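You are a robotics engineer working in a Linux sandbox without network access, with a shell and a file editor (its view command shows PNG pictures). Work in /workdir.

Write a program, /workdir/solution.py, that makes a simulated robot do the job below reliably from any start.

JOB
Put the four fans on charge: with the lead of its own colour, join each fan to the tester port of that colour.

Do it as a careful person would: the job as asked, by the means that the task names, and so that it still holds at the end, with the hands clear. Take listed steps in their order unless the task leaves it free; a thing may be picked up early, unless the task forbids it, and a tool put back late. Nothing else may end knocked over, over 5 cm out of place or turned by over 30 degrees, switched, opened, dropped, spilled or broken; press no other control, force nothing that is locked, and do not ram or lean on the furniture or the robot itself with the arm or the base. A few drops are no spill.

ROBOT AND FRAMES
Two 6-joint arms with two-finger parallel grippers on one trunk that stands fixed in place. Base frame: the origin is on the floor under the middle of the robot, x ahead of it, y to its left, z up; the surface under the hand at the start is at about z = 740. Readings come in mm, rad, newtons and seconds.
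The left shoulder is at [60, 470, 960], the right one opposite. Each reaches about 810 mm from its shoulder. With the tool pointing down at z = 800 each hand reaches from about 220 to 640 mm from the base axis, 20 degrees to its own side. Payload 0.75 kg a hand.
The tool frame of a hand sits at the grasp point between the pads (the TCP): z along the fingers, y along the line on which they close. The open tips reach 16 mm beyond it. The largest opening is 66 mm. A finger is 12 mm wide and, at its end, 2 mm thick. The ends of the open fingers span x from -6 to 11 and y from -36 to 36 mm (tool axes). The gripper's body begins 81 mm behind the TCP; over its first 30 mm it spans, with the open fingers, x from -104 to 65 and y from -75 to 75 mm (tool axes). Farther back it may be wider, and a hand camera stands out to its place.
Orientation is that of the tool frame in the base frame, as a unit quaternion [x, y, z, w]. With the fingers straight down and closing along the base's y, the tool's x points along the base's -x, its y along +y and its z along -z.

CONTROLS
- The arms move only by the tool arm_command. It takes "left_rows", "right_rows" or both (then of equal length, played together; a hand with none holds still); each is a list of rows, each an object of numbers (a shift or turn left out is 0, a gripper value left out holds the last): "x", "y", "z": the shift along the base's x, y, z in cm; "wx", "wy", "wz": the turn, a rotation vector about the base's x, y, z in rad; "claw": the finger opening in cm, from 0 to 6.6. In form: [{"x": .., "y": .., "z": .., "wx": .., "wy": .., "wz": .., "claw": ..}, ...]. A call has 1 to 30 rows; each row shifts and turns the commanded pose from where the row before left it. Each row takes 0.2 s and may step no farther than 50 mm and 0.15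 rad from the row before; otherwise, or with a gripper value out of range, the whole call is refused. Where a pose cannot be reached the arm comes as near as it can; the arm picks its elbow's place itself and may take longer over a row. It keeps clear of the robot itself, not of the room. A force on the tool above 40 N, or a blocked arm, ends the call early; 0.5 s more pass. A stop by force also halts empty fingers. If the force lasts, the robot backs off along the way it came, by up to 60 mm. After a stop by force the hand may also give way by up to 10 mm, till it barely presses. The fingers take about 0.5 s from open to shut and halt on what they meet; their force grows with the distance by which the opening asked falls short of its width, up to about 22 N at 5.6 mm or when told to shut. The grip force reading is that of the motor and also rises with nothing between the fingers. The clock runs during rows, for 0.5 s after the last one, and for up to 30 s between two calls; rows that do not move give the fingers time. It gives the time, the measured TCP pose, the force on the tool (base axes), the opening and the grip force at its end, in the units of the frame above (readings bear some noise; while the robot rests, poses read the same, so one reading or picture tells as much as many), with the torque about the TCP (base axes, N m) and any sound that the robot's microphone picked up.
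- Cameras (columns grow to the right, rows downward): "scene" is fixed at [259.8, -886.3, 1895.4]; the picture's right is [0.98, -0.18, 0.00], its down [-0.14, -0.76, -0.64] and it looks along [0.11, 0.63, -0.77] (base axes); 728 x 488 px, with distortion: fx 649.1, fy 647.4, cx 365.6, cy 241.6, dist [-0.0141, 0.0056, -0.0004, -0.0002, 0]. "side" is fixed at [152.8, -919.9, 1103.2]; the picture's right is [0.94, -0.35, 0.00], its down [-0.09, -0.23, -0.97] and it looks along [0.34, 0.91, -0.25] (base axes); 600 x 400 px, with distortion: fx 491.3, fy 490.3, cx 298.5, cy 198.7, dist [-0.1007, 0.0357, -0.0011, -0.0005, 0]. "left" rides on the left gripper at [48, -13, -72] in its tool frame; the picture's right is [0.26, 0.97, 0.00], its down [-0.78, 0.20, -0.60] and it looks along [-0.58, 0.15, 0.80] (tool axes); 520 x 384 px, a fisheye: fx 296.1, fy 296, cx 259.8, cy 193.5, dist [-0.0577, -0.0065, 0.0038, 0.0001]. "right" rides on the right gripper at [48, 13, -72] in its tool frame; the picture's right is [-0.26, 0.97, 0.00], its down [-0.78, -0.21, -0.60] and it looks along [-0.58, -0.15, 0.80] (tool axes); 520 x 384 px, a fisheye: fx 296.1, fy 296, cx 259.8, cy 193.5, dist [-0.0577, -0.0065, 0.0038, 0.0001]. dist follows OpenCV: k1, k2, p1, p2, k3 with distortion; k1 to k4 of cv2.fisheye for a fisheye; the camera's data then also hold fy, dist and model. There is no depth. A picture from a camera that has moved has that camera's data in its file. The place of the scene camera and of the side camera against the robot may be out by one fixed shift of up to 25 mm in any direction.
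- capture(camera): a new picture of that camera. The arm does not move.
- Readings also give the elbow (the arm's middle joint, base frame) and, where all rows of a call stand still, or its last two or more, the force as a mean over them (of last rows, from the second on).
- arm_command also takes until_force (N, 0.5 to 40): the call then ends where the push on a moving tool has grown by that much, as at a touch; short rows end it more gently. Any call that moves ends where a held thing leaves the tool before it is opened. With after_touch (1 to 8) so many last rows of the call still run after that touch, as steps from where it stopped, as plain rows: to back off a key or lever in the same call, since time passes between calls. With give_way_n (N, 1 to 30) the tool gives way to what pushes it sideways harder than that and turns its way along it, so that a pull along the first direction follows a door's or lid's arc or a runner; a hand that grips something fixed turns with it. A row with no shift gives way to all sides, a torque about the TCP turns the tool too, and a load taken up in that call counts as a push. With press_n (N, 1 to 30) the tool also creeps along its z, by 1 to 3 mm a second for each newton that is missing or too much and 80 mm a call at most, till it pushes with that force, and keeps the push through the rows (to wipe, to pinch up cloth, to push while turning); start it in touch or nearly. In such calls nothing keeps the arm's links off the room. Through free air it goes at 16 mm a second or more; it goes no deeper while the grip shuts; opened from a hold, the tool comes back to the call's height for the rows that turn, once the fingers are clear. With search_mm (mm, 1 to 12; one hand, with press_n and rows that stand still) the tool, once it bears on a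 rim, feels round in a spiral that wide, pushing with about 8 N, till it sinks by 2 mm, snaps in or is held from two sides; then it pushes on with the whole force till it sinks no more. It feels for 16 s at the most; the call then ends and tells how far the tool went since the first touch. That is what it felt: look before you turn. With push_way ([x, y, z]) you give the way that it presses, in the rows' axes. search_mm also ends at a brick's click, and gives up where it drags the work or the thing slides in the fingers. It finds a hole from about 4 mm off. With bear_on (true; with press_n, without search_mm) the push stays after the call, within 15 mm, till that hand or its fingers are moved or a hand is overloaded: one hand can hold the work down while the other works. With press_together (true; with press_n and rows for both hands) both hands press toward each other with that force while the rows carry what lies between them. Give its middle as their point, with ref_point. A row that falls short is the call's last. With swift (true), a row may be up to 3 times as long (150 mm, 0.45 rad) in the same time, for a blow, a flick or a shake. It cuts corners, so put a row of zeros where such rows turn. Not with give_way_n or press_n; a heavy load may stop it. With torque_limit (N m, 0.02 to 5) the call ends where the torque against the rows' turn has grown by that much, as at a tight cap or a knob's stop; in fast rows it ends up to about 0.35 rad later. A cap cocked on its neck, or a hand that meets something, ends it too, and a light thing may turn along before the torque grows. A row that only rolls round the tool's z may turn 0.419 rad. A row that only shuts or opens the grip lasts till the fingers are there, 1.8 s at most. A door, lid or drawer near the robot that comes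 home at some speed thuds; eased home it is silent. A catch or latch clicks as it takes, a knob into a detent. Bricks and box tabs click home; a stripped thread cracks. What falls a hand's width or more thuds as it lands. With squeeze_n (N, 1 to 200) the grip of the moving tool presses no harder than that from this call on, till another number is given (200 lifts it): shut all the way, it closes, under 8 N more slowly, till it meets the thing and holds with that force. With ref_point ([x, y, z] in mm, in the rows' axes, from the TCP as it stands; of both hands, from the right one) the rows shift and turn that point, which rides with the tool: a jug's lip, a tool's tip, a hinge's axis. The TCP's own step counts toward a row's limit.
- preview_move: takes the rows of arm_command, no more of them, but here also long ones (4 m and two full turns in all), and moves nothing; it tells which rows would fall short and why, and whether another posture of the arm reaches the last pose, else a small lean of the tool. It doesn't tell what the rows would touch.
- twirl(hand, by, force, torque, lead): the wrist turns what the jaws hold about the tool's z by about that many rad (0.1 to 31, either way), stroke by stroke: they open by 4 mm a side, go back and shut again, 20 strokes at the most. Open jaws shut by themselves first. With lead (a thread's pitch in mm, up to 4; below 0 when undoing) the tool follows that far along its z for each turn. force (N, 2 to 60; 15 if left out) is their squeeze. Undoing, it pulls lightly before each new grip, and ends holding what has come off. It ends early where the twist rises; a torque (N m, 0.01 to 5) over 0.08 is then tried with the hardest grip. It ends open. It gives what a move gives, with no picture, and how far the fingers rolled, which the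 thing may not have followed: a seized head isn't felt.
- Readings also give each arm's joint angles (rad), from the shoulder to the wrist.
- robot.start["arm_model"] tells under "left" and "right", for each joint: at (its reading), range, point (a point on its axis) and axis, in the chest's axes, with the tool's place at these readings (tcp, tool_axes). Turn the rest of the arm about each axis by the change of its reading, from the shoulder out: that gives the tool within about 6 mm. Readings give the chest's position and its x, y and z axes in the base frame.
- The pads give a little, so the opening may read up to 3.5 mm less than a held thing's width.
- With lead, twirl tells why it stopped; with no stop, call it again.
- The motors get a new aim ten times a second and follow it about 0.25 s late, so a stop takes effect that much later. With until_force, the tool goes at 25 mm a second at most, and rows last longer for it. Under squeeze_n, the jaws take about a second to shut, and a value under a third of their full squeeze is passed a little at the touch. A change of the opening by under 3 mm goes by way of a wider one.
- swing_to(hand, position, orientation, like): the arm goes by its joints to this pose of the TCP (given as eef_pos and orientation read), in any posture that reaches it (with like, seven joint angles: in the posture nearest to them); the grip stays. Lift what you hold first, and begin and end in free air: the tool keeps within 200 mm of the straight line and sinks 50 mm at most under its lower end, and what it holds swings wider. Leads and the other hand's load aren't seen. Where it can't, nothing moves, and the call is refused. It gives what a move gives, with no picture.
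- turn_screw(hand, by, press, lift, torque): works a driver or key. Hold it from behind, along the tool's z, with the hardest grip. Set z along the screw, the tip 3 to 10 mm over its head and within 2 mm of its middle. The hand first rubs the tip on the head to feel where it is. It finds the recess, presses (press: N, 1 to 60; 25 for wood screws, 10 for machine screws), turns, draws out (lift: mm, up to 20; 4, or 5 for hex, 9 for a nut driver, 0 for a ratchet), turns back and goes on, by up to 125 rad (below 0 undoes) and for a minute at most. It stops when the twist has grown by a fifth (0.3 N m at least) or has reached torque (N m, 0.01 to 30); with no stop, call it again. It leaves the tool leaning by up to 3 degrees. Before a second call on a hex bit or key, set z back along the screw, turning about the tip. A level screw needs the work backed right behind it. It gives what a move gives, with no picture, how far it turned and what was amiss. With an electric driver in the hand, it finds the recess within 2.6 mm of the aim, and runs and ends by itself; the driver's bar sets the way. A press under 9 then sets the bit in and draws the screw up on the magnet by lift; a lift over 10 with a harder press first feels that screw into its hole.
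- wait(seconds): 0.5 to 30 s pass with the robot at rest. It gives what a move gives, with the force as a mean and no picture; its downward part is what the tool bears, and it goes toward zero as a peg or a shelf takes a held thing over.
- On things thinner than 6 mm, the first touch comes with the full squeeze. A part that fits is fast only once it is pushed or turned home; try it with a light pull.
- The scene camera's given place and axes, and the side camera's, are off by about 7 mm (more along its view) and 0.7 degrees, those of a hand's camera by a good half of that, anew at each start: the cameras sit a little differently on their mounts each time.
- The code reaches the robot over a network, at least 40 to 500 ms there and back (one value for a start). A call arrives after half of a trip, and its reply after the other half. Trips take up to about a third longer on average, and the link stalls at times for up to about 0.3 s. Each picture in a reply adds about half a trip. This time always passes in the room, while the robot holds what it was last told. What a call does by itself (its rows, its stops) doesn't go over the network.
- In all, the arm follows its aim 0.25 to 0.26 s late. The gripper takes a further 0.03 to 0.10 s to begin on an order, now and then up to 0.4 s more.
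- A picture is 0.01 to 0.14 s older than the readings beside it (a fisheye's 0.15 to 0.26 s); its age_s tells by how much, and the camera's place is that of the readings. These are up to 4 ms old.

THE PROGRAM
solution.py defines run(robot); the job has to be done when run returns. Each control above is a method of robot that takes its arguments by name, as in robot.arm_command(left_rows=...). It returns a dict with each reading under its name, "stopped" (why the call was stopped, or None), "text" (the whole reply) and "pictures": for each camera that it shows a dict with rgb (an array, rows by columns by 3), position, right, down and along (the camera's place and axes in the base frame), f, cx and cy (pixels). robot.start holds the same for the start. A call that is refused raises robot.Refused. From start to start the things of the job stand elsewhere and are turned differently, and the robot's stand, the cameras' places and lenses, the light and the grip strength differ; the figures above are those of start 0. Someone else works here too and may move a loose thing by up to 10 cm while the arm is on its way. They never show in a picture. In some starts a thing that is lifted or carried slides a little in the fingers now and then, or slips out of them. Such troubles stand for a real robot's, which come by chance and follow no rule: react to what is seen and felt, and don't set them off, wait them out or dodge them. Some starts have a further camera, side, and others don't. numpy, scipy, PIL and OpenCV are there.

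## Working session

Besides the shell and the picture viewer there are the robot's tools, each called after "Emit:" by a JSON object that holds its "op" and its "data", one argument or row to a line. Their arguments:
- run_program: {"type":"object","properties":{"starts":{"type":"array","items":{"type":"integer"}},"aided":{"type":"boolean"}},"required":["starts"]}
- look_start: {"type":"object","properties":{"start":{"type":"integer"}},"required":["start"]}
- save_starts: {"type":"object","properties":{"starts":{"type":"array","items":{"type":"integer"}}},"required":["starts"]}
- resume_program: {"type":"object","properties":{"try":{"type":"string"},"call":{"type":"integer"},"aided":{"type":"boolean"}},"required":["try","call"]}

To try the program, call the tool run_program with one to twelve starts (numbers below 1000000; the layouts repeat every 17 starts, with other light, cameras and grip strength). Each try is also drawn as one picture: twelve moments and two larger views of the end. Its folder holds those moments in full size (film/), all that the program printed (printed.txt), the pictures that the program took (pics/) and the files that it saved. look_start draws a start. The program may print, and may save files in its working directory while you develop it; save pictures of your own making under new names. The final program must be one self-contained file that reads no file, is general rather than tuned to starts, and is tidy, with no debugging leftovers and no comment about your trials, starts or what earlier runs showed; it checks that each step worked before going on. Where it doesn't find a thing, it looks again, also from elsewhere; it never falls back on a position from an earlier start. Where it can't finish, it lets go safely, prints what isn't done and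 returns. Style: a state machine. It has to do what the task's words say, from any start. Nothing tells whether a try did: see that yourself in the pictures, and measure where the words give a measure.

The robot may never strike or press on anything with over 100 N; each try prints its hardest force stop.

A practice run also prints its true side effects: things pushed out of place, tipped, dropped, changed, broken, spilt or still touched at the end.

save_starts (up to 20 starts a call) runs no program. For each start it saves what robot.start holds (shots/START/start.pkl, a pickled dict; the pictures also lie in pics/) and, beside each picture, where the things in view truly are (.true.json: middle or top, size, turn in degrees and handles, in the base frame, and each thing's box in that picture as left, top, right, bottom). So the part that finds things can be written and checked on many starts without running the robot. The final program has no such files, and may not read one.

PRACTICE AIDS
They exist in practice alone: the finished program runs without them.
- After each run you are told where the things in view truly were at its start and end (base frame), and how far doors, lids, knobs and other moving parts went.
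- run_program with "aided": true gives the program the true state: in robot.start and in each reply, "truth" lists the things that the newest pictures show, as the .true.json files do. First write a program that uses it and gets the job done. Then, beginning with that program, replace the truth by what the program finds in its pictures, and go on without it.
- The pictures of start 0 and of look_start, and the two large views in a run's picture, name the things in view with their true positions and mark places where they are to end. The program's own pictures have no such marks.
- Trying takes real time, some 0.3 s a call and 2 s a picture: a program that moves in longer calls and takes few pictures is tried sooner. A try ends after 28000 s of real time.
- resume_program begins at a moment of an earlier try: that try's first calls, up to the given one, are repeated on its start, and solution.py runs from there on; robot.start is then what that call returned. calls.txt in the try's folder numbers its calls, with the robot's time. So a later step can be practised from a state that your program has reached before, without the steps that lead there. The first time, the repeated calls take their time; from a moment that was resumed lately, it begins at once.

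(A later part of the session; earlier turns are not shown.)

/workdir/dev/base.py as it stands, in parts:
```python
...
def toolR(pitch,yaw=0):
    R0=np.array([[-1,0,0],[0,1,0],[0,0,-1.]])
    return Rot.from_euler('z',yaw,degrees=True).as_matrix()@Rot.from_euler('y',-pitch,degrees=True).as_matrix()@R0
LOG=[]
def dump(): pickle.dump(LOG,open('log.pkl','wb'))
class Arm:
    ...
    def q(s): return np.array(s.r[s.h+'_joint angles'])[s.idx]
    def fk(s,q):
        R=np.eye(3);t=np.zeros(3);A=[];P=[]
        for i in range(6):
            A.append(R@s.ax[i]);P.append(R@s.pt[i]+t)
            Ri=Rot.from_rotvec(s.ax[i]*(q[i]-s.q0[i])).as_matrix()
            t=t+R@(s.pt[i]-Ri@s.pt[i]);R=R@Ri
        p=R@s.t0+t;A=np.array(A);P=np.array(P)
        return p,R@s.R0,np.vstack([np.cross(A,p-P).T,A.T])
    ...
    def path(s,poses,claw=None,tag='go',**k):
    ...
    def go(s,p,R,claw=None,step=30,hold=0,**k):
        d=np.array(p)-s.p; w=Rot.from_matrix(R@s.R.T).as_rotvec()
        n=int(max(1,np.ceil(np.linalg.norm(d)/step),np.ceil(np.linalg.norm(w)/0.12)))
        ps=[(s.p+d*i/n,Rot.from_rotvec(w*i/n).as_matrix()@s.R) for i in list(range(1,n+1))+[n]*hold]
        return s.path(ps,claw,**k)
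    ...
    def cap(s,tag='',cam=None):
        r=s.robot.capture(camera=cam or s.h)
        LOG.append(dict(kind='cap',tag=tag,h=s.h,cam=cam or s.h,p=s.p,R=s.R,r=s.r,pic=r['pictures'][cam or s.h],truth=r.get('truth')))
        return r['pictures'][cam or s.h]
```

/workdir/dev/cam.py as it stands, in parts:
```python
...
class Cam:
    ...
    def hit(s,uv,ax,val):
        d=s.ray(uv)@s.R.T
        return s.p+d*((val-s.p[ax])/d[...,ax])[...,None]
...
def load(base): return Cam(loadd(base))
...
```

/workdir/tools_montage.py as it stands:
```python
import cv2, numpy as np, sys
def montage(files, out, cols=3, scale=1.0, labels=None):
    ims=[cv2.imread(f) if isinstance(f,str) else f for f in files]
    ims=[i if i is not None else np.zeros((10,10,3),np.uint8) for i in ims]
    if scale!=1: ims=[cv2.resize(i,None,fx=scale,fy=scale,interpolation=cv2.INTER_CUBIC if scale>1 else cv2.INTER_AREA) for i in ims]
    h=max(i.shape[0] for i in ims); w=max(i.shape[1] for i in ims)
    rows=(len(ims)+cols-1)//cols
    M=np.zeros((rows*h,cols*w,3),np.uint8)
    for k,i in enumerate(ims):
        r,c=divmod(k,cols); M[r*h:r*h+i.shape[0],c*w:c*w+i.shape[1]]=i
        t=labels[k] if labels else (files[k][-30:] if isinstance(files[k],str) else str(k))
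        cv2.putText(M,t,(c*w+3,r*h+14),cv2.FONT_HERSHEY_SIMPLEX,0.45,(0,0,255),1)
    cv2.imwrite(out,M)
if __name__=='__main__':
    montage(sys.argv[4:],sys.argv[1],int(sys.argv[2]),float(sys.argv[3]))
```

View /workdir/v/m.png

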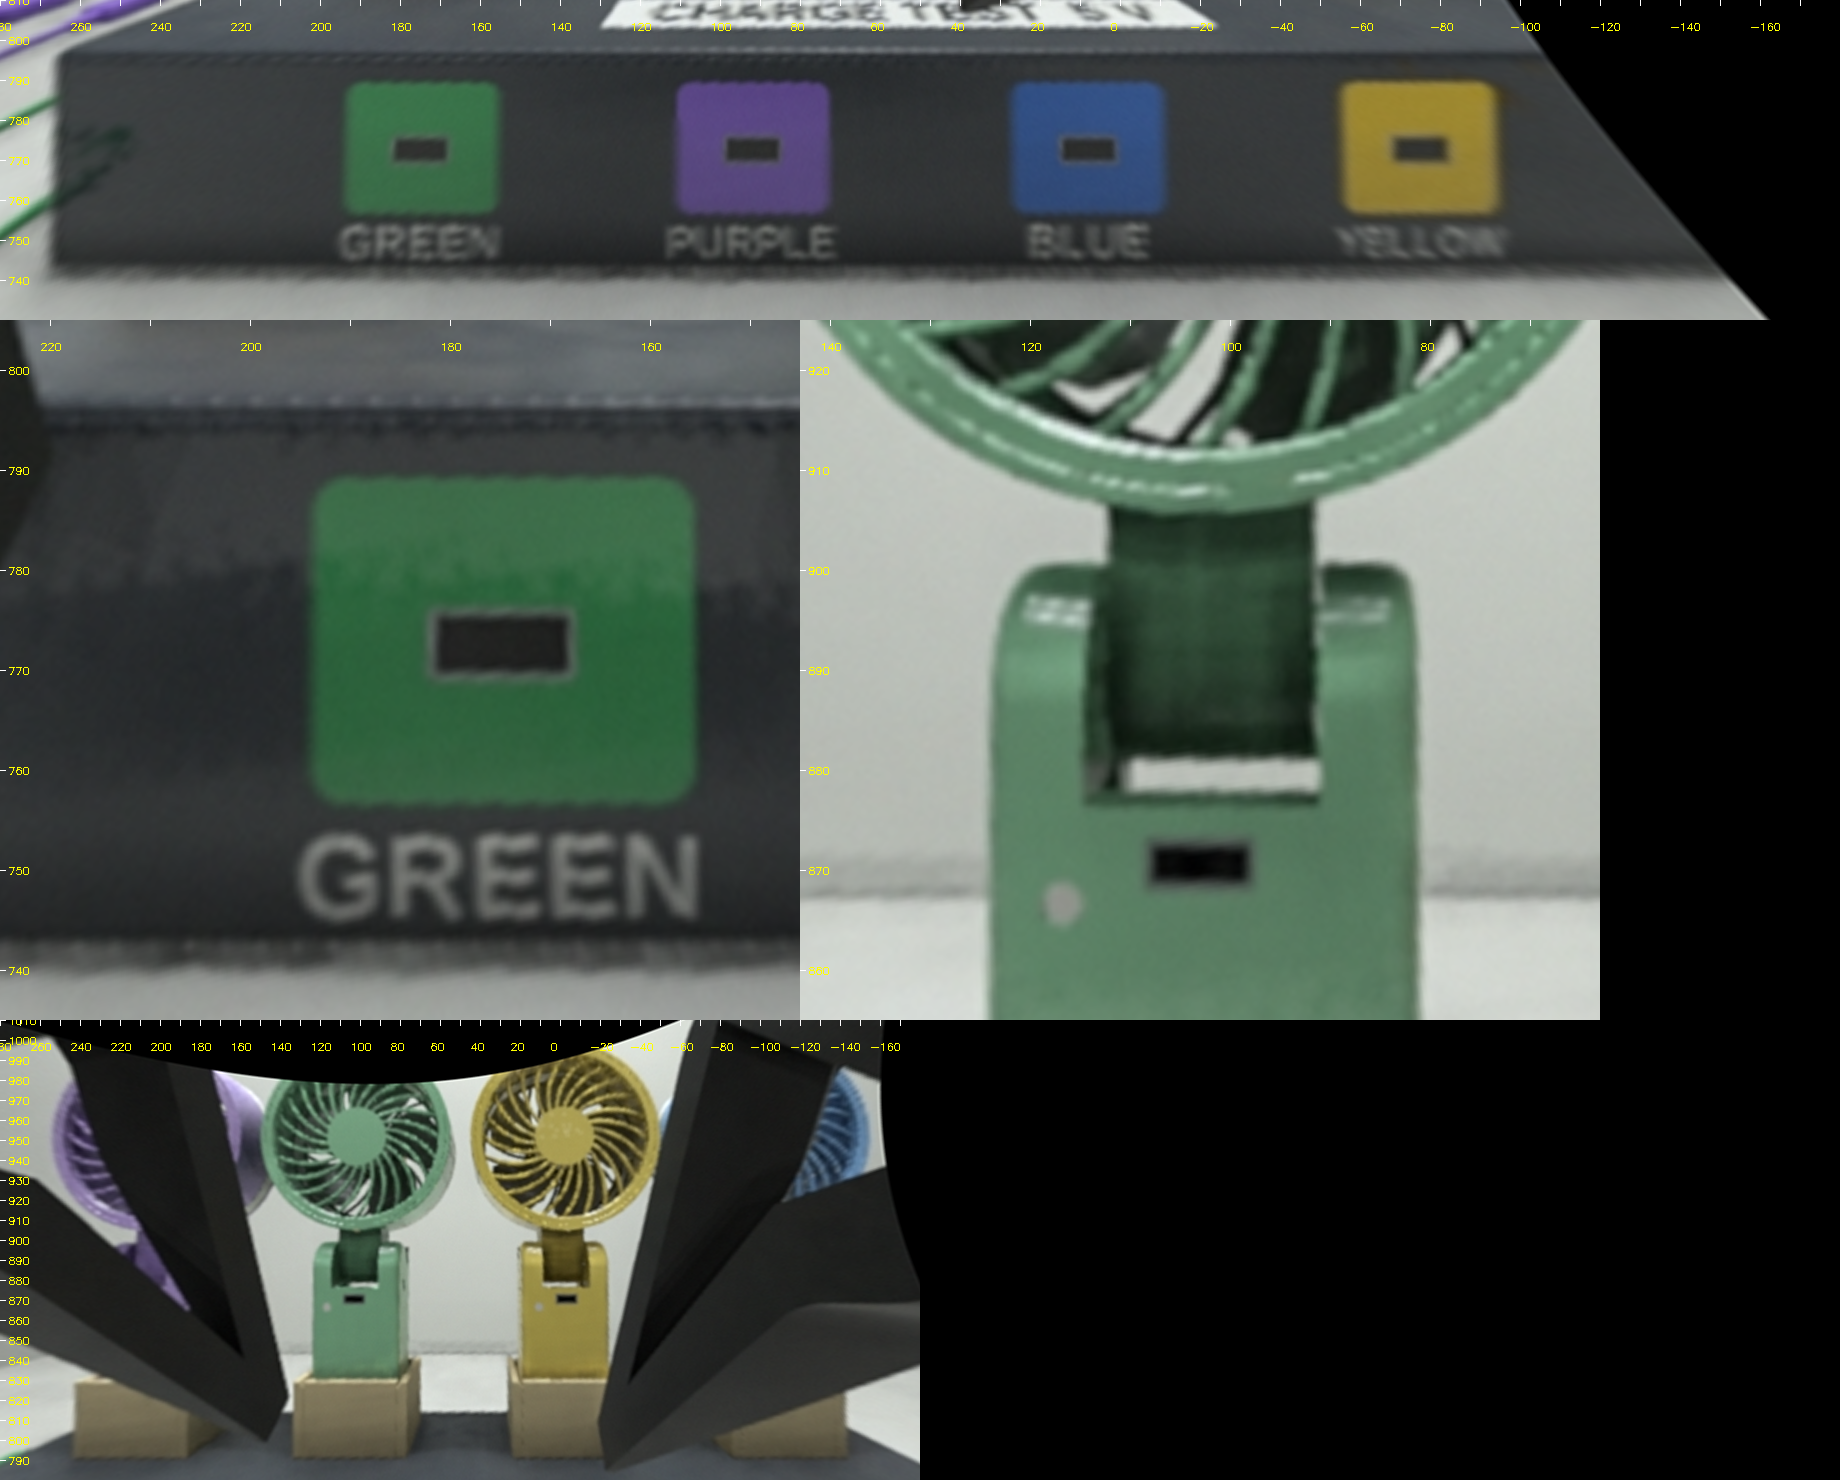

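```bash
cd /workdir; cat > solution.py <<'E'
import sys;sys.path.insert(0,'/workdir/dev')
from base import *
def jstep(A,dq,tag):
    J=A.fk(A.q())[2];d=J@np.array(dq)
    A.path([(A.p+d[:3],Rot.from_rotvec(d[3:]).as_matrix()@A.R)],tag=tag)
def run(robot):
  try:
    LOG.append(dict(kind='start',r=robot.start))
    L=Arm(robot,'left');R=Arm(robot,'right')
    L.go([330,330,1050],toolR(0))
    y0=0
    for A,sg in((R,-1),(L,1)):
        for (x,y,z,pt,yw) in [(350,100,930,35,0),(340,60,830,40,0),(400,125,830,40,0),(420,125,800,40,0),(420,42,800,40,0),(400,45,860,40,0),(480,53,890,40,0),(480,159,890,40,0),(420,159,890,40,0),(400,250,870,35,-25),(400,0,870,35,0),(380,-20,900,25,20),(380,100,900,25,-20)]:
            A.go([x,y0+sg*y,z],toolR(pt,yw*sg),hold=1);A.cap('tester')
        A.go([400,sg*380,900],toolR(10))
        for w in (6.6,5,3.5,2.4,1.3,0.):
            A.go(A.p,A.R,claw=w,hold=3);A.cap('finger')
        A.go(A.p,A.R,claw=6.6)
        if sg<0:
            for p,R_ in (([565,-385,790],toolR(0,-28)),([600,-400,785],toolR(20,-28)),([585,-385,785],toolR(40,-28)),([600,-400,790],toolR(25,30)),([600,-420,790],toolR(30,62))):
                A.go(p,R_,hold=1);A.cap('plug')
            A.go([500,-380,900],toolR(0))
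        else:
            A.go([400,125,830],toolR(40));A.go([410,125,800],toolR(40))
            for j,st in enumerate((.004,.006,.006,.01,.01,.01)):
                e=np.eye(6)[j]*st
                for s_,n in ((1,5),(-1,10),(1,8)):
                    for i in range(n): jstep(A,e*s_,f'j{j}')
                A.go([410,125,800],toolR(40))
        A.go([350,y0+sg*150,950],toolR(20));A.go([330,sg*330,1050],toolR(0))
  finally: dump()
E
```

```text
(no output)
```

Emit:
{"op": "run_program", "data": {
  "starts": [0],
  "aided": true
}}

```text
start 0: the program ran to its end; ended at 218 s after 242 calls; force stops 0; side effects: none; picture: runs/004_start0/film.png
truly, at the start (base frame, mm): purple lead middle [317.0, 387.0, 742.0]; purple wide plug middle [434.0, 418.0, 744.0], turned -86.0 degrees; purple narrow plug middle [436.0, 370.0, 744.0], turned -86.0 degrees; green lead middle [428.0, 239.0, 742.0]; green wide plug middle [514.0, 325.0, 744.0], turned -56.0 degrees; green narrow plug middle [540.0, 285.0, 744.0], turned -56.0 degrees; yellow lead middle [291.0, -243.0, 742.0]; yellow wide plug middle [370.0, -151.0, 744.0], turned -52.0 degrees; yellow narrow plug middle [399.0, -190.0, 744.0], turned -52.0 degrees; blue lead middle [513.0, -358.0, 742.0]; blue wide plug middle [629.0, -392.0, 744.0], turned -118.0 degrees; blue narrow plug middle [606.0, -434.0, 744.0], turned -118.0 degrees; hand fan middle [555.0, 159.0, 898.0], turned -90.0 degrees; hand fan middle [555.0, 53.0, 898.0], turned -90.0 degrees; hand fan middle [555.0, -159.0, 898.0], turned -90.0 degrees; hand fan middle [555.0, -53.0, 898.0], turned -90.0 degrees
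truly, at the end (base frame, mm): purple lead middle [317.0, 387.0, 742.0]; purple wide plug middle [434.0, 418.0, 744.0], turned -86.0 degrees; purple narrow plug middle [436.0, 370.0, 744.0], turned -86.0 degrees; green lead middle [428.0, 239.0, 742.0]; green wide plug middle [514.0, 325.0, 744.0], turned -56.0 degrees; green narrow plug middle [540.0, 285.0, 744.0], turned -56.0 degrees; yellow lead middle [291.0, -243.0, 742.0]; yellow wide plug middle [370.0, -151.0, 744.0], turned -52.0 degrees; yellow narrow plug middle [399.0, -190.0, 744.0], turned -52.0 degrees; blue lead middle [513.0, -358.0, 742.0]; blue wide plug middle [629.0, -392.0, 744.0], turned -118.0 degrees; blue narrow plug middle [606.0, -434.0, 744.0], turned -118.0 degrees; hand fan middle [555.0, 159.0, 898.0], turned -90.0 degrees; hand fan middle [555.0, -159.0, 898.0], turned -90.0 degrees; hand fan middle [555.0, 53.0, 898.0], turned -90.0 degrees; hand fan middle [555.0, -53.0, 898.0], turned -90.0 degrees
-2.7] [ 0.41 -0.24 -0.71] F [0.5, 0.2, -0.4] w 65.6 None t 197.2
j5 left [410. 125. 800.] err [-1.8  2.8 -2.7] [ 0.48 -0.24 -0.65] F [1.0, -2.3, -0.7] w 65.6 None t 198.0
j5 left [410. 125. 800.] err [-1.9  2.9 -2.7] [ 0.44 -0.24 -0.63] F [0.3, 0.7, -0.4] w 65.6 None t 198.8
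j5 left [410. 125. 800.] err [-1.9  2.8 -2.7] [ 0.25 -0.24 -0.37] F [0.4, -0.5, 0.1] w 65.6 None t 199.6
j5 left [410. 125. 800.] err [-2.   2.8 -2.7] [ 0.11 -0.24 -0.21] F [-0.8, 1.7, 0.4] w 65.6 None t 200.4
j5 left [410. 125. 800.] err [-1.9  2.7 -2.6] [ 0.04 -0.24 -0.27] F [-0.1, 0.6, -0.2] w 65.6 None t 201.2
j5 left [410. 125. 800.] err [-1.9  2.6 -2.6] [ 0.04 -0.24 -0.19] F [-0.4, 0.1, -1.0] w 65.6 None t 201.9
j5 left [410. 125. 800.] err [-1.9  2.5 -2.5] [ 0.08 -0.24 -0.21] F [0.2, -0.3, 0.4] w 65.6 None t 202.7
j5 left [410. 125. 800.] err [-1.9  2.6 -2.5] [ 0.08 -0.24 -0.13] F [0.2, -0.6, 0.2] w 65.6 None t 203.5
j5 left [410. 125. 800.] err [-1.9  2.5 -2.5] [-0.21 -0.24  0.09] F [-0.5, -0.7, 0.1] w 65.6 None t 204.3
j5 left [410. 125. 800.] err [-2.1  2.2 -2.4] [-0.05 -0.23 -0.25] F [0.2, 0.4, -0.6] w 65.6 None t 205.1
j5 left [410. 125. 800.] err [-2.1  2.2 -2.4] [-0.27 -0.23  0.12] F [0.7, -0.3, -0.8] w 65.6 None t 205.9
j5 left [410. 125. 800.] err [-2.9  2.9 -3. ] [ 0.37 -0.02 -0.54] F [-0.5, 1.0, 0.0] w 65.6 None t 206.7
j5 left [410. 125. 800.] err [-2.2  2.5 -2.5] [ 0.18 -0.12 -0.45] F [0.1, 0.3, 0.2] w 65.6 None t 207.5
j5 left [410. 125. 800.] err [-2.3  2.6 -2.5] [ 0.55 -0.12 -0.89] F [0.1, -0.4, -0.6] w 65.6 None t 208.3
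j5 left [410. 125. 800.] err [-2.3  2.6 -2.5] [ 0.69 -0.13 -1.04] F [0.7, -0.8, -0.1] w 65.6 None t 209.1
j5 left [410. 125. 800.] err [-2.3  2.6 -2.5] [ 0.46 -0.13 -0.85] F [-0.3, -0.1, 0.4] w 65.6 None t 209.9
j5 left [410. 125. 800.] err [-2.6  2.9 -2.8] [ 0.71  0.02 -0.96] F [-1.8, 0.9, 0.1] w 65.6 None t 210.7
j5 left [410. 125. 800.] err [-1.2  2.2 -1.8] [ 0.34 -0.39 -0.69] F [0.9, -2.3, 0.0] w 65.6 None t 211.5
j5 left [410. 125. 800.] err [-1.6  2.2 -1.8] [ 0.45 -0.5  -0.74] F [-0.4, -0.9, -0.9] w 65.6 None t 212.3
j5 left [410. 125. 800.] err [-1.6  2.3 -1.8] [ 0.37 -0.5  -0.6 ] F [0.8, -0.8, -0.2] w 65.6 None t 213.1
go left [410. 125. 800.] err [-2.5  2.6 -2.4] [ 0.12 -0.24 -0.32] F [-0.5, -0.7, 0.0] w 65.6 None t 213.9
go left [350. 150. 950.] err [ -1.4  -0.3 -11.8] [ 1.14  0.42 -0.5 ] F [-0.2, -0.2, -2.4] w 65.6 None t 215.7
go left [ 330.  330. 1050.] err [ 1.  -3.3 -3.3] [ 0.23  0.57 -0.11] F [1.4, -1.0, -2.7] w 65.6 None t 217.7
```

```bash
cd /workdir; cat > dev/fr.py <<'E'
import sys;sys.path.insert(0,'/workdir/dev');sys.path.insert(0,'/workdir')
from base import *
from cam import *
LG=pickle.load(open(sys.argv[1],'rb'))
class Rb: start=LG[0]['r']
A={h:Arm(Rb,h) for h in('left','right')}
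def ik(a,p,R,q):
    for _ in range(6):
        P,Q,J=a.fk(q);q=q+np.linalg.solve(J,np.r_[p-P,Rot.from_matrix(R@Q.T).as_rotvec()])
    return q
rows={}
for e in LG[1:]:
    if e['kind']=='cap':continue
    a=A[e['h']];a.r=e['r'];q=a.q();qc=ik(a,e['p'],e['R'],q)
    rows.setdefault((e['h'],e['kind']),[]).append((q,qc))
np.set_printoptions(precision=0)
for j in range(6):
    r=np.array(rows['left',f'j{j}'])*1000
    print(j,'cmd',r[:,1,j]-r[0,1,j]);print('  q  ',r[:,0,j]-r[0,0,j]);print('  e  ',r[:,1,j]-r[:,0,j])
for h in A:
    r=np.array(rows[h,'go'])*1000;dq=np.diff(r[:,0],axis=0);e=(r[:,1]-r[:,0])[1:]
    for j in range(6):
        print(h,j,'+',e[dq[:,j]>20,j],'-',e[dq[:,j]<-20,j])
from tools_montage import montage
montage([e['pic']['rgb'][...,::-1].copy() for e in LG if e.get('tag') in('finger','plug') and e['h']=='right'],'v/m.png',4,1)
E
python3 dev/fr.py runs/004_start0/log.pkl
```

```text
0 cmd [  0.   4.   8.  12.  16.  12.   8.   4.  -0.  -4.  -8. -12. -16. -20. -24. -20. -16. -12.  -8.  -4.  -0.   4.   8.]
  q   [  0.   1.   5.  12.  15.  15.  10.   5.   3.  -2.  -7. -13. -14. -20. -23. -23. -18. -13.  -9.  -6.  -2.   5.   7.]
  e   [-0.  3.  3. -0.  1. -3. -2. -1. -3. -2. -1.  1. -2. -0. -1.  3.  2.  1.  1.  2.  2. -1.  1.]
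1 cmd [  0.   6.  12.  18.  24.  18.  12.   6.   1.  -5. -11. -17. -23. -28. -34. -28. -22. -16. -11.  -5.   1.   7.  13.]
  q   [ 0.  1. 10. 14. 21. 21. 21. 21. 21. 21. 21. 21. 17. 10.  5.  5.  3.  3.  3.  3.  3. 10. 15.]
  e   [ 17.  22.  19.  21.  20.  14.   8.   2.  -4. -10. -15. -21. -23. -21. -22. -16.  -9.  -3.   3.   9.  15.  14.  15.]
2 cmd [  0.   6.  12.  18.  24.  18.  12.   6.  -0.  -7. -13. -19. -25. -31. -37. -31. -25. -19. -13.  -7.  -1.   5.  11.]
  q   [  0.   2.  11.  16.  19.  23.  23.  16.  14.   2.  -5. -12. -17. -19. -26. -28. -19. -19. -14.  -5.   4.   4.  14.]
  e   [-13.  -9. -11. -10.  -7. -17. -24. -23. -27. -21. -20. -19. -21. -25. -24. -16. -19. -13. -12. -15. -18. -12. -15.]
3 cmd [  0.  10.  20.  30.  39.  30.  20.  10.  -0. -10. -20. -30. -40. -50. -60. -50. -40. -30. -20. -10.  -0.  10.  19.]
  q   [  0.  12.  24.  28.  40.  31.  17.  10.   5.  -5. -16. -32. -39. -44. -58. -58. -40. -35. -19. -19.  -5.  10.  19.]
  e   [24. 21. 19. 25. 23. 22. 26. 23. 18. 19. 20. 26. 23. 18. 22. 32. 24. 29. 23. 32. 28. 23. 24.]
4 cmd [  0.  10.  20.  30.  40.  30.  20.  10.  -0. -10. -20. -30. -40. -50. -60. -50. -40. -30. -20. -10.  -0.  10.  20.]
  q   [  0.   9.  18.  26.  40.  37.  26.  16.   6.  -5.  -8. -17. -28. -43. -57. -49. -47. -35. -19. -17.  -1.   9.  13.]
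  e   [ 8.  9. 10. 12.  8.  1.  2.  2.  2.  3. -4. -5. -4.  1.  5.  7. 15. 13.  7. 15.  9.  9. 15.]
5 cmd [  0.  10.  20.  30.  40.  30.  20.  10.   0. -10. -20. -30. -40. -50. -60. -50. -40. -30. -20. -10.  -0.  10.  20.]
  q   [  0.  14.  19.  30.  42.  39.  28.  19.   9.  -2.  -8. -14. -28. -31. -64. -45. -47. -40. -24. -22.   5.  14.  26.]
  e   [-18. -22. -17. -18. -20. -27. -26. -27. -27. -26. -30. -34. -30. -37. -14. -23. -11.  -8. -14.  -6. -23. -22. -24.]
left 0 + [-3. -1. -2. -1. -3.  2. -0.] - [-4. -4. -4. -1.  7. -4.  1. -5. -7.]
left 1 + [18. 20. 18. 14.  5. 15.  7. 22. 22.] - [-19. -28. -29. -22.   4. -13.  -3. -22. -15.]
left 2 + [-5. -3.  6. -1. -5. -8.  3.  6.] - [-25. -22. -19.  -6. -27. -16. -23.  -9.]
left 3 + [  15.   14.    7. -108.   18.    1.  -12.    7.   -2.] - [ 4. 11.  7. 13.  1.  6. 14.  9. 18.]
left 4 + [ 5.  5.  5. 15. 10.  1. 11. -0.] - [ 2. -1. -5. -3.  1. -5.  4. 11. -1.]
left 5 + [ 3. -4. -9.  6. -3.  2.  4. -5. -7.] - [-13. -10.   0. 121.  -1.  12.  -4.  -5.]
right 0 + [ 6.  3.  4.  6. -3.  6.  6.  7.  9.] - [ -2.  -1.  -3.  -6.  10.  -6. -10.  -2.   7.   5.   0.]
right 1 + [18. 16. 18. 19. 10. 22.  4.] - [-24. -25. -23. -19.  -5. -16.  -5. -21.  15. -23.   9.  -8.]
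right 2 + [ -9. -11.  -6.  -1.   4.  -1.   3.  -6. -16. -16. -23. -10.] - [-26. -31. -37. -38. -23. -29. -19.  -1.]
right 3 + [  18.   14.   11. -146.   14.   -3.  -12.   -6.  -37.   -6.   -9.] - [ 16.  17.  20.   4.   3.   9.  -7.  28. -17.  -6.]
right 4 + [ 14.  15.  12.  17.  11.  -6.  11. -11. -33.   8.   5.] - [ 7.  6.  5.  5. -2. -5.  4. 16. 14.]
right 5 + [-10. -14.  -3.   8.  -9.  -0.   5.  10. -25.  16.  12.] - [-13.  -7.  -9. 155.   2.   1.  39.   1.   1.]
```

View /workdir/v/m.png

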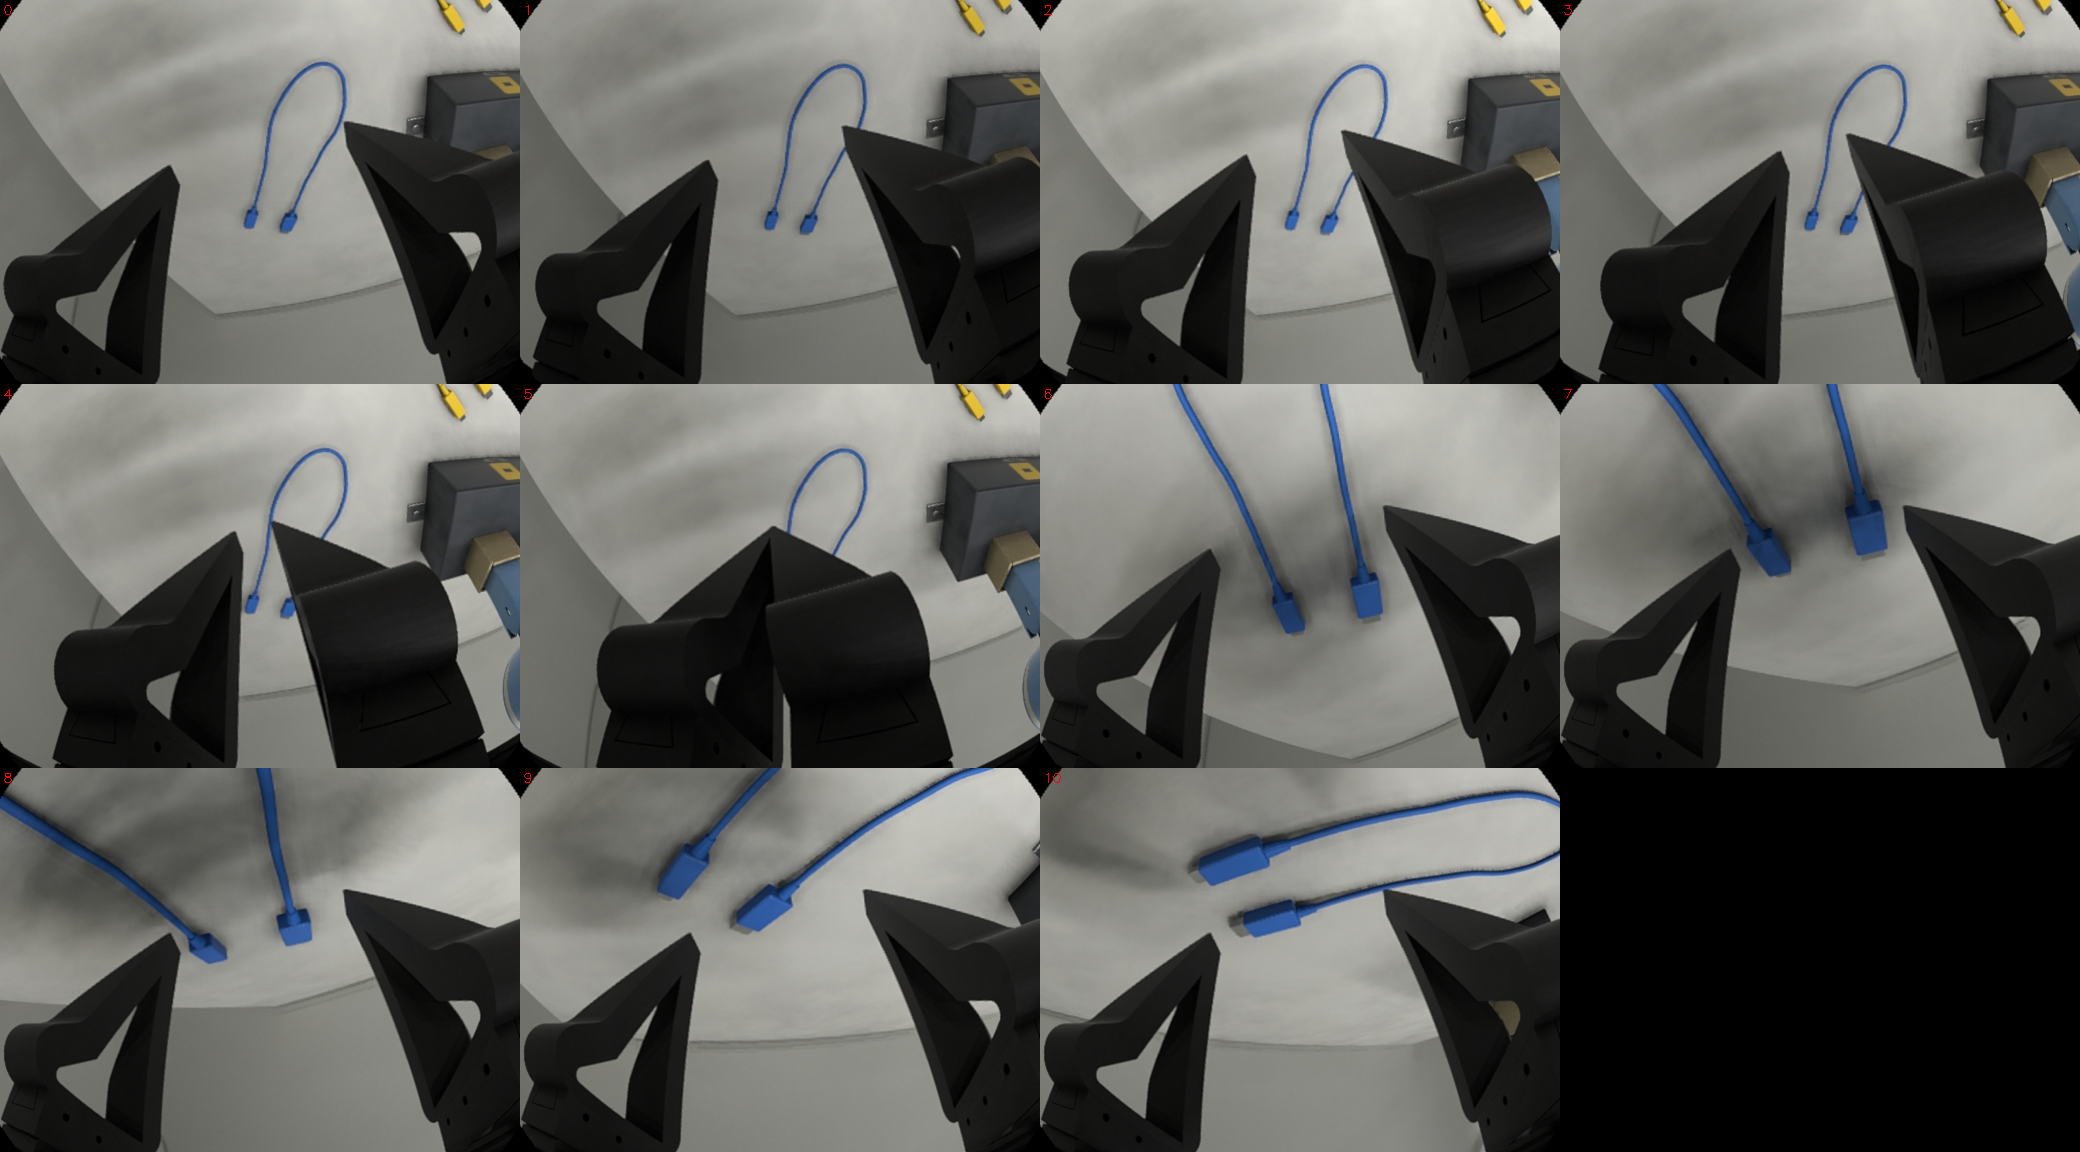

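```bash
cd /workdir
cat > dev/vis.py <<'E'
import numpy as np, cv2
from scipy.spatial.transform import Rotation as Rot
from scipy.ndimage import gaussian_filter1d
from cam import Cam
def rot(v): return cv2.Rodrigues(np.asarray(v,float))[0]
def unit(v):
    v=np.asarray(v,float);return v/np.maximum(np.linalg.norm(v,axis=-1,keepdims=True),1e-12)
def balanced(rgb):
    im=rgb.astype(np.float32);s=im[::4,::4].reshape(-1,3);v=s.mean(1)
    s=s[(v>np.percentile(v,55))&(s.max(1)<250)];g=np.median(s,0)
    for _ in range(2):
        n=s/g;k=np.ptp(n,axis=1)<0.1*n.mean(1)
        if k.sum()>50: g=np.median(s[k]/s[k].mean(1,keepdims=True),0)*np.median(s[k].mean(1))
    return im*(g.mean()/g).astype(np.float32),g.mean()
def profiles(im,uv,n,reach):
    s=np.arange(-reach-3,reach+3.01,0.5);t=np.stack([-n[:,1],n[:,0]],1);out=0
    for a in(-1,0,1):
        q=((uv+a*t)[:,None]+s[None,:,None]*n[:,None]).astype(np.float32)
        out=out+cv2.remap(im,q[...,0],q[...,1],cv2.INTER_LINEAR,borderMode=cv2.BORDER_REPLICATE)
    return s,out/3
def find_edges(im,uv,n,W,reach):
    s,pr=profiles(im,uv,n,reach)
    f=np.einsum('nsc,nc->ns',pr,W)
    g=-gaussian_filter1d(f,1.4,axis=1,order=1)*2
    sc=g[:,6:-6]*np.exp(-0.5*(s[6:-6]/(reach*1.2))**2)
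    pk=(g[:,6:-6]>=g[:,5:-7])&(g[:,6:-6]>=g[:,7:-5])
    sc=np.where(pk,sc,0);k=sc.argmax(1);i=np.arange(len(k));ok=sc[i,k]>0;k+=6
    a,b,c=g[i,k-1],g[i,k],g[i,k+1]
    off=s[k]+0.25*(a-c)/np.minimum(a-2*b+c,-1e-6)
    return off,b*ok,pr[i,k-5],pr[i,k+5]
E
cat > dev/col.py <<'E'
import sys;sys.path.insert(0,'/workdir/dev')
from cam import *;from vis import *
import json
np.set_printoptions(precision=2,suppress=True,linewidth=200)
# colours of plugs in start pictures
R={}
for s in range(17):
  for cam in('left','right','scene'):
    b=f'shots/{s}/pics/000_{cam}';c=load(b);im,w=balanced(c.rgb)
    for t in json.load(open(b+'.true.json'))['things']:
        if 'plug' in t['name']:
            l,u,r,d=t['box'];p=im[max(u,0):d+1,max(l,0):r+1].reshape(-1,3)
            if len(p)<60:continue
            ch=np.ptp(p,axis=1);k=ch>0.75*ch.max()
            if ch.max()<30 or k.sum()<12:continue
            m=np.median(p[k],0);h=cv2.cvtColor(m[None,None]/255,cv2.COLOR_RGB2HSV)[0,0]
            R.setdefault(t['name'].split()[0],[]).append([*(m/w),h[0],h[1],w])
for k,v in R.items():
    print(k,len(v));print(np.percentile(v,[3,50,97],axis=0))
import pickle
LG=pickle.load(open('runs/004_start0/log.pkl','rb'))
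from tools_montage import montage
E
PYTHONPATH=. python3 dev/col.py; python3 - <<'E'
import sys;sys.path.insert(0,'/workdir/dev')
from cam import *;from vis import *
np.set_printoptions(precision=2,suppress=True,linewidth=200)
im,w=balanced(load('runs/003_start4/pics/027_left').rgb)
for n,(u,v) in dict(pg=(430,92),pp=(332,64),pb=(202,42),py=(91,42),fg=(306,215),fy=(167,200),fp=(455,330),wood=(312,165),top=(240,135),face=(270,60),finger=(60,220),slot=(332,77),sock=(306,240)).items():
    m=im[v-1:v+2,u-1:u+2].mean((0,1));print(n,m/w,cv2.cvtColor(m[None,None]/255,cv2.COLOR_RGB2HSV)[0,0])
E
```

```text
pg [0.34 0.52 0.39] [137.87   0.34   0.39]
pp [0.48 0.38 0.69] [259.65   0.44   0.52]
pb [0.27 0.39 0.65] [220.14   0.59   0.49]
py [0.78 0.66 0.28] [46.23  0.64  0.59]
fg [0.5  0.69 0.55] [137.07   0.27   0.52]
fy [0.77 0.69 0.34] [48.93  0.55  0.58]
fp [0.88 0.88 0.88] [71.05  0.01  0.67]
wood [0.59 0.54 0.43] [40.69  0.27  0.45]
top [0.4  0.42 0.45] [215.2    0.11   0.34]
face [0.27 0.28 0.29] [231.37   0.07   0.22]
finger [0.17 0.17 0.17] [166.67   0.03   0.13]
slot [0.3  0.3  0.34] [252.     0.13   0.26]
sock [0.5  0.67 0.55] [138.12   0.26   0.51]Traceback (most recent call last):
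  File "/workdir/dev/col.py", line 2, in <module>
    from cam import *;from vis import *
    ^^^^^^^^^^^^^^^^^
  File "/workdir/dev/cam.py", line 1, in <module>
    import numpy as np, cv2, json
ModuleNotFoundError: No module named 'cv2'
```

```bash
cd /workdir; sed -i '/import pickle/,$d' dev/col.py; python3 dev/col.py; cat > dev/ba1.py <<'E'
import sys;sys.path.insert(0,'/workdir/dev');sys.path.insert(0,'/workdir')
from cam import *;from vis import *
import pickle
from scipy.optimize import least_squares
from scipy.sparse import lil_matrix
np.set_printoptions(precision=2,suppress=True,linewidth=200)
LG=pickle.load(open('runs/004_start0/log.pkl','rb'))
caps=[e for e in LG if e.get('tag')=='tester']
from tools_montage import montage
HUE=dict(g=138,p=262,b=218,y=46)
def plates(c):
    im,w=balanced(c.rgb);hsv=cv2.cvtColor(cv2.GaussianBlur(im,(0,0),.7)/255,cv2.COLOR_RGB2HSV);out={}
    for k,h in HUE.items():
        m=((np.abs(hsv[...,0]-h)<17)&(hsv[...,1]>.28)&(hsv[...,2]>.15)).astype(np.uint8)
        cs,hi=cv2.findContours(m,cv2.RETR_CCOMP,cv2.CHAIN_APPROX_NONE)
        for i,q in enumerate(cs):
            if hi[0,i,3]<0 or len(q)<12:continue
            M=cv2.moments(q);
            if M['m00']<8:continue
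            uv=np.array([M['m10'],M['m01']])/M['m00']
            for kind,x,z in(('p',460,772),('s',525,871)):
                P=c.hit(q[:,0],0,x);sz=np.ptp(P,axis=0);ce=P.mean(0)
                O=np.ptp(c.hit(cs[hi[0,i,3]][:,0],0,x),axis=0)
                if abs(ce[2]-z)<30 and 8<sz[1]<22 and 3<sz[2]<11 and sz[1]>1.3*sz[2] and (kind=='s' or 28<O[1]<52 and 24<O[2]<45):
                    out[kind+k]=uv
    return out
ims=[]
for e in caps:
    c=Cam(e['pic']);o=plates(c);e['o']=o;im=c.rgb[...,::-1].copy()
    for n,uv in o.items():cv2.putText(im,n,tuple(uv.astype(int)),0,.5,(0,0,255))
    ims.append(im)
montage(ims[:12],'v/m.png',4,1)
pickle.dump(caps,open('dev/caps004.pkl','wb'))
print([list(e['o']) for e in caps])
E
python3 dev/ba1.py
```

```text
[['pg', 'sp', 'pp', 'sb', 'pb', 'sy'], ['pg', 'sb', 'pb', 'sy', 'py'], ['pp', 'sb', 'pb', 'sy', 'py'], ['pp', 'sb', 'sy', 'py'], ['pg', 'pp', 'pb', 'sy'], ['pg', 'pp', 'pb', 'sy', 'py'], ['sy', 'py'], ['sb'], ['pp', 'sb', 'pb', 'py'], ['pp', 'sb', 'pb', 'py'], ['pg', 'pp', 'pb', 'sy', 'py'], ['pg', 'pp', 'sb', 'pb', 'sy'], ['pg', 'pp', 'pb', 'sy', 'py'], ['pg', 'pp', 'pb', 'sy'], ['pg', 'sp', 'pp', 'pb'], ['sg', 'pg', 'sp', 'pp'], ['pg', 'pp'], ['pp', 'pb'], ['pg', 'pp', 'pb'], ['sp', 'sy'], ['sp'], ['pg', 'sp', 'pp', 'sy'], ['pg', 'sp', 'pp'], ['pg', 'pp', 'pb', 'sy', 'py'], ['pg', 'sp', 'pp', 'pb', 'py'], ['pg', 'pp', 'pb', 'sy']]Traceback (most recent call last):
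  File "/workdir/dev/col.py", line 12, in <module>
    l,u,r,d=t['box'];p=im[max(u,0):d+1,max(l,0):r+1].reshape(-1,3)
            ~^^^^^^^
KeyError: 'box'
```

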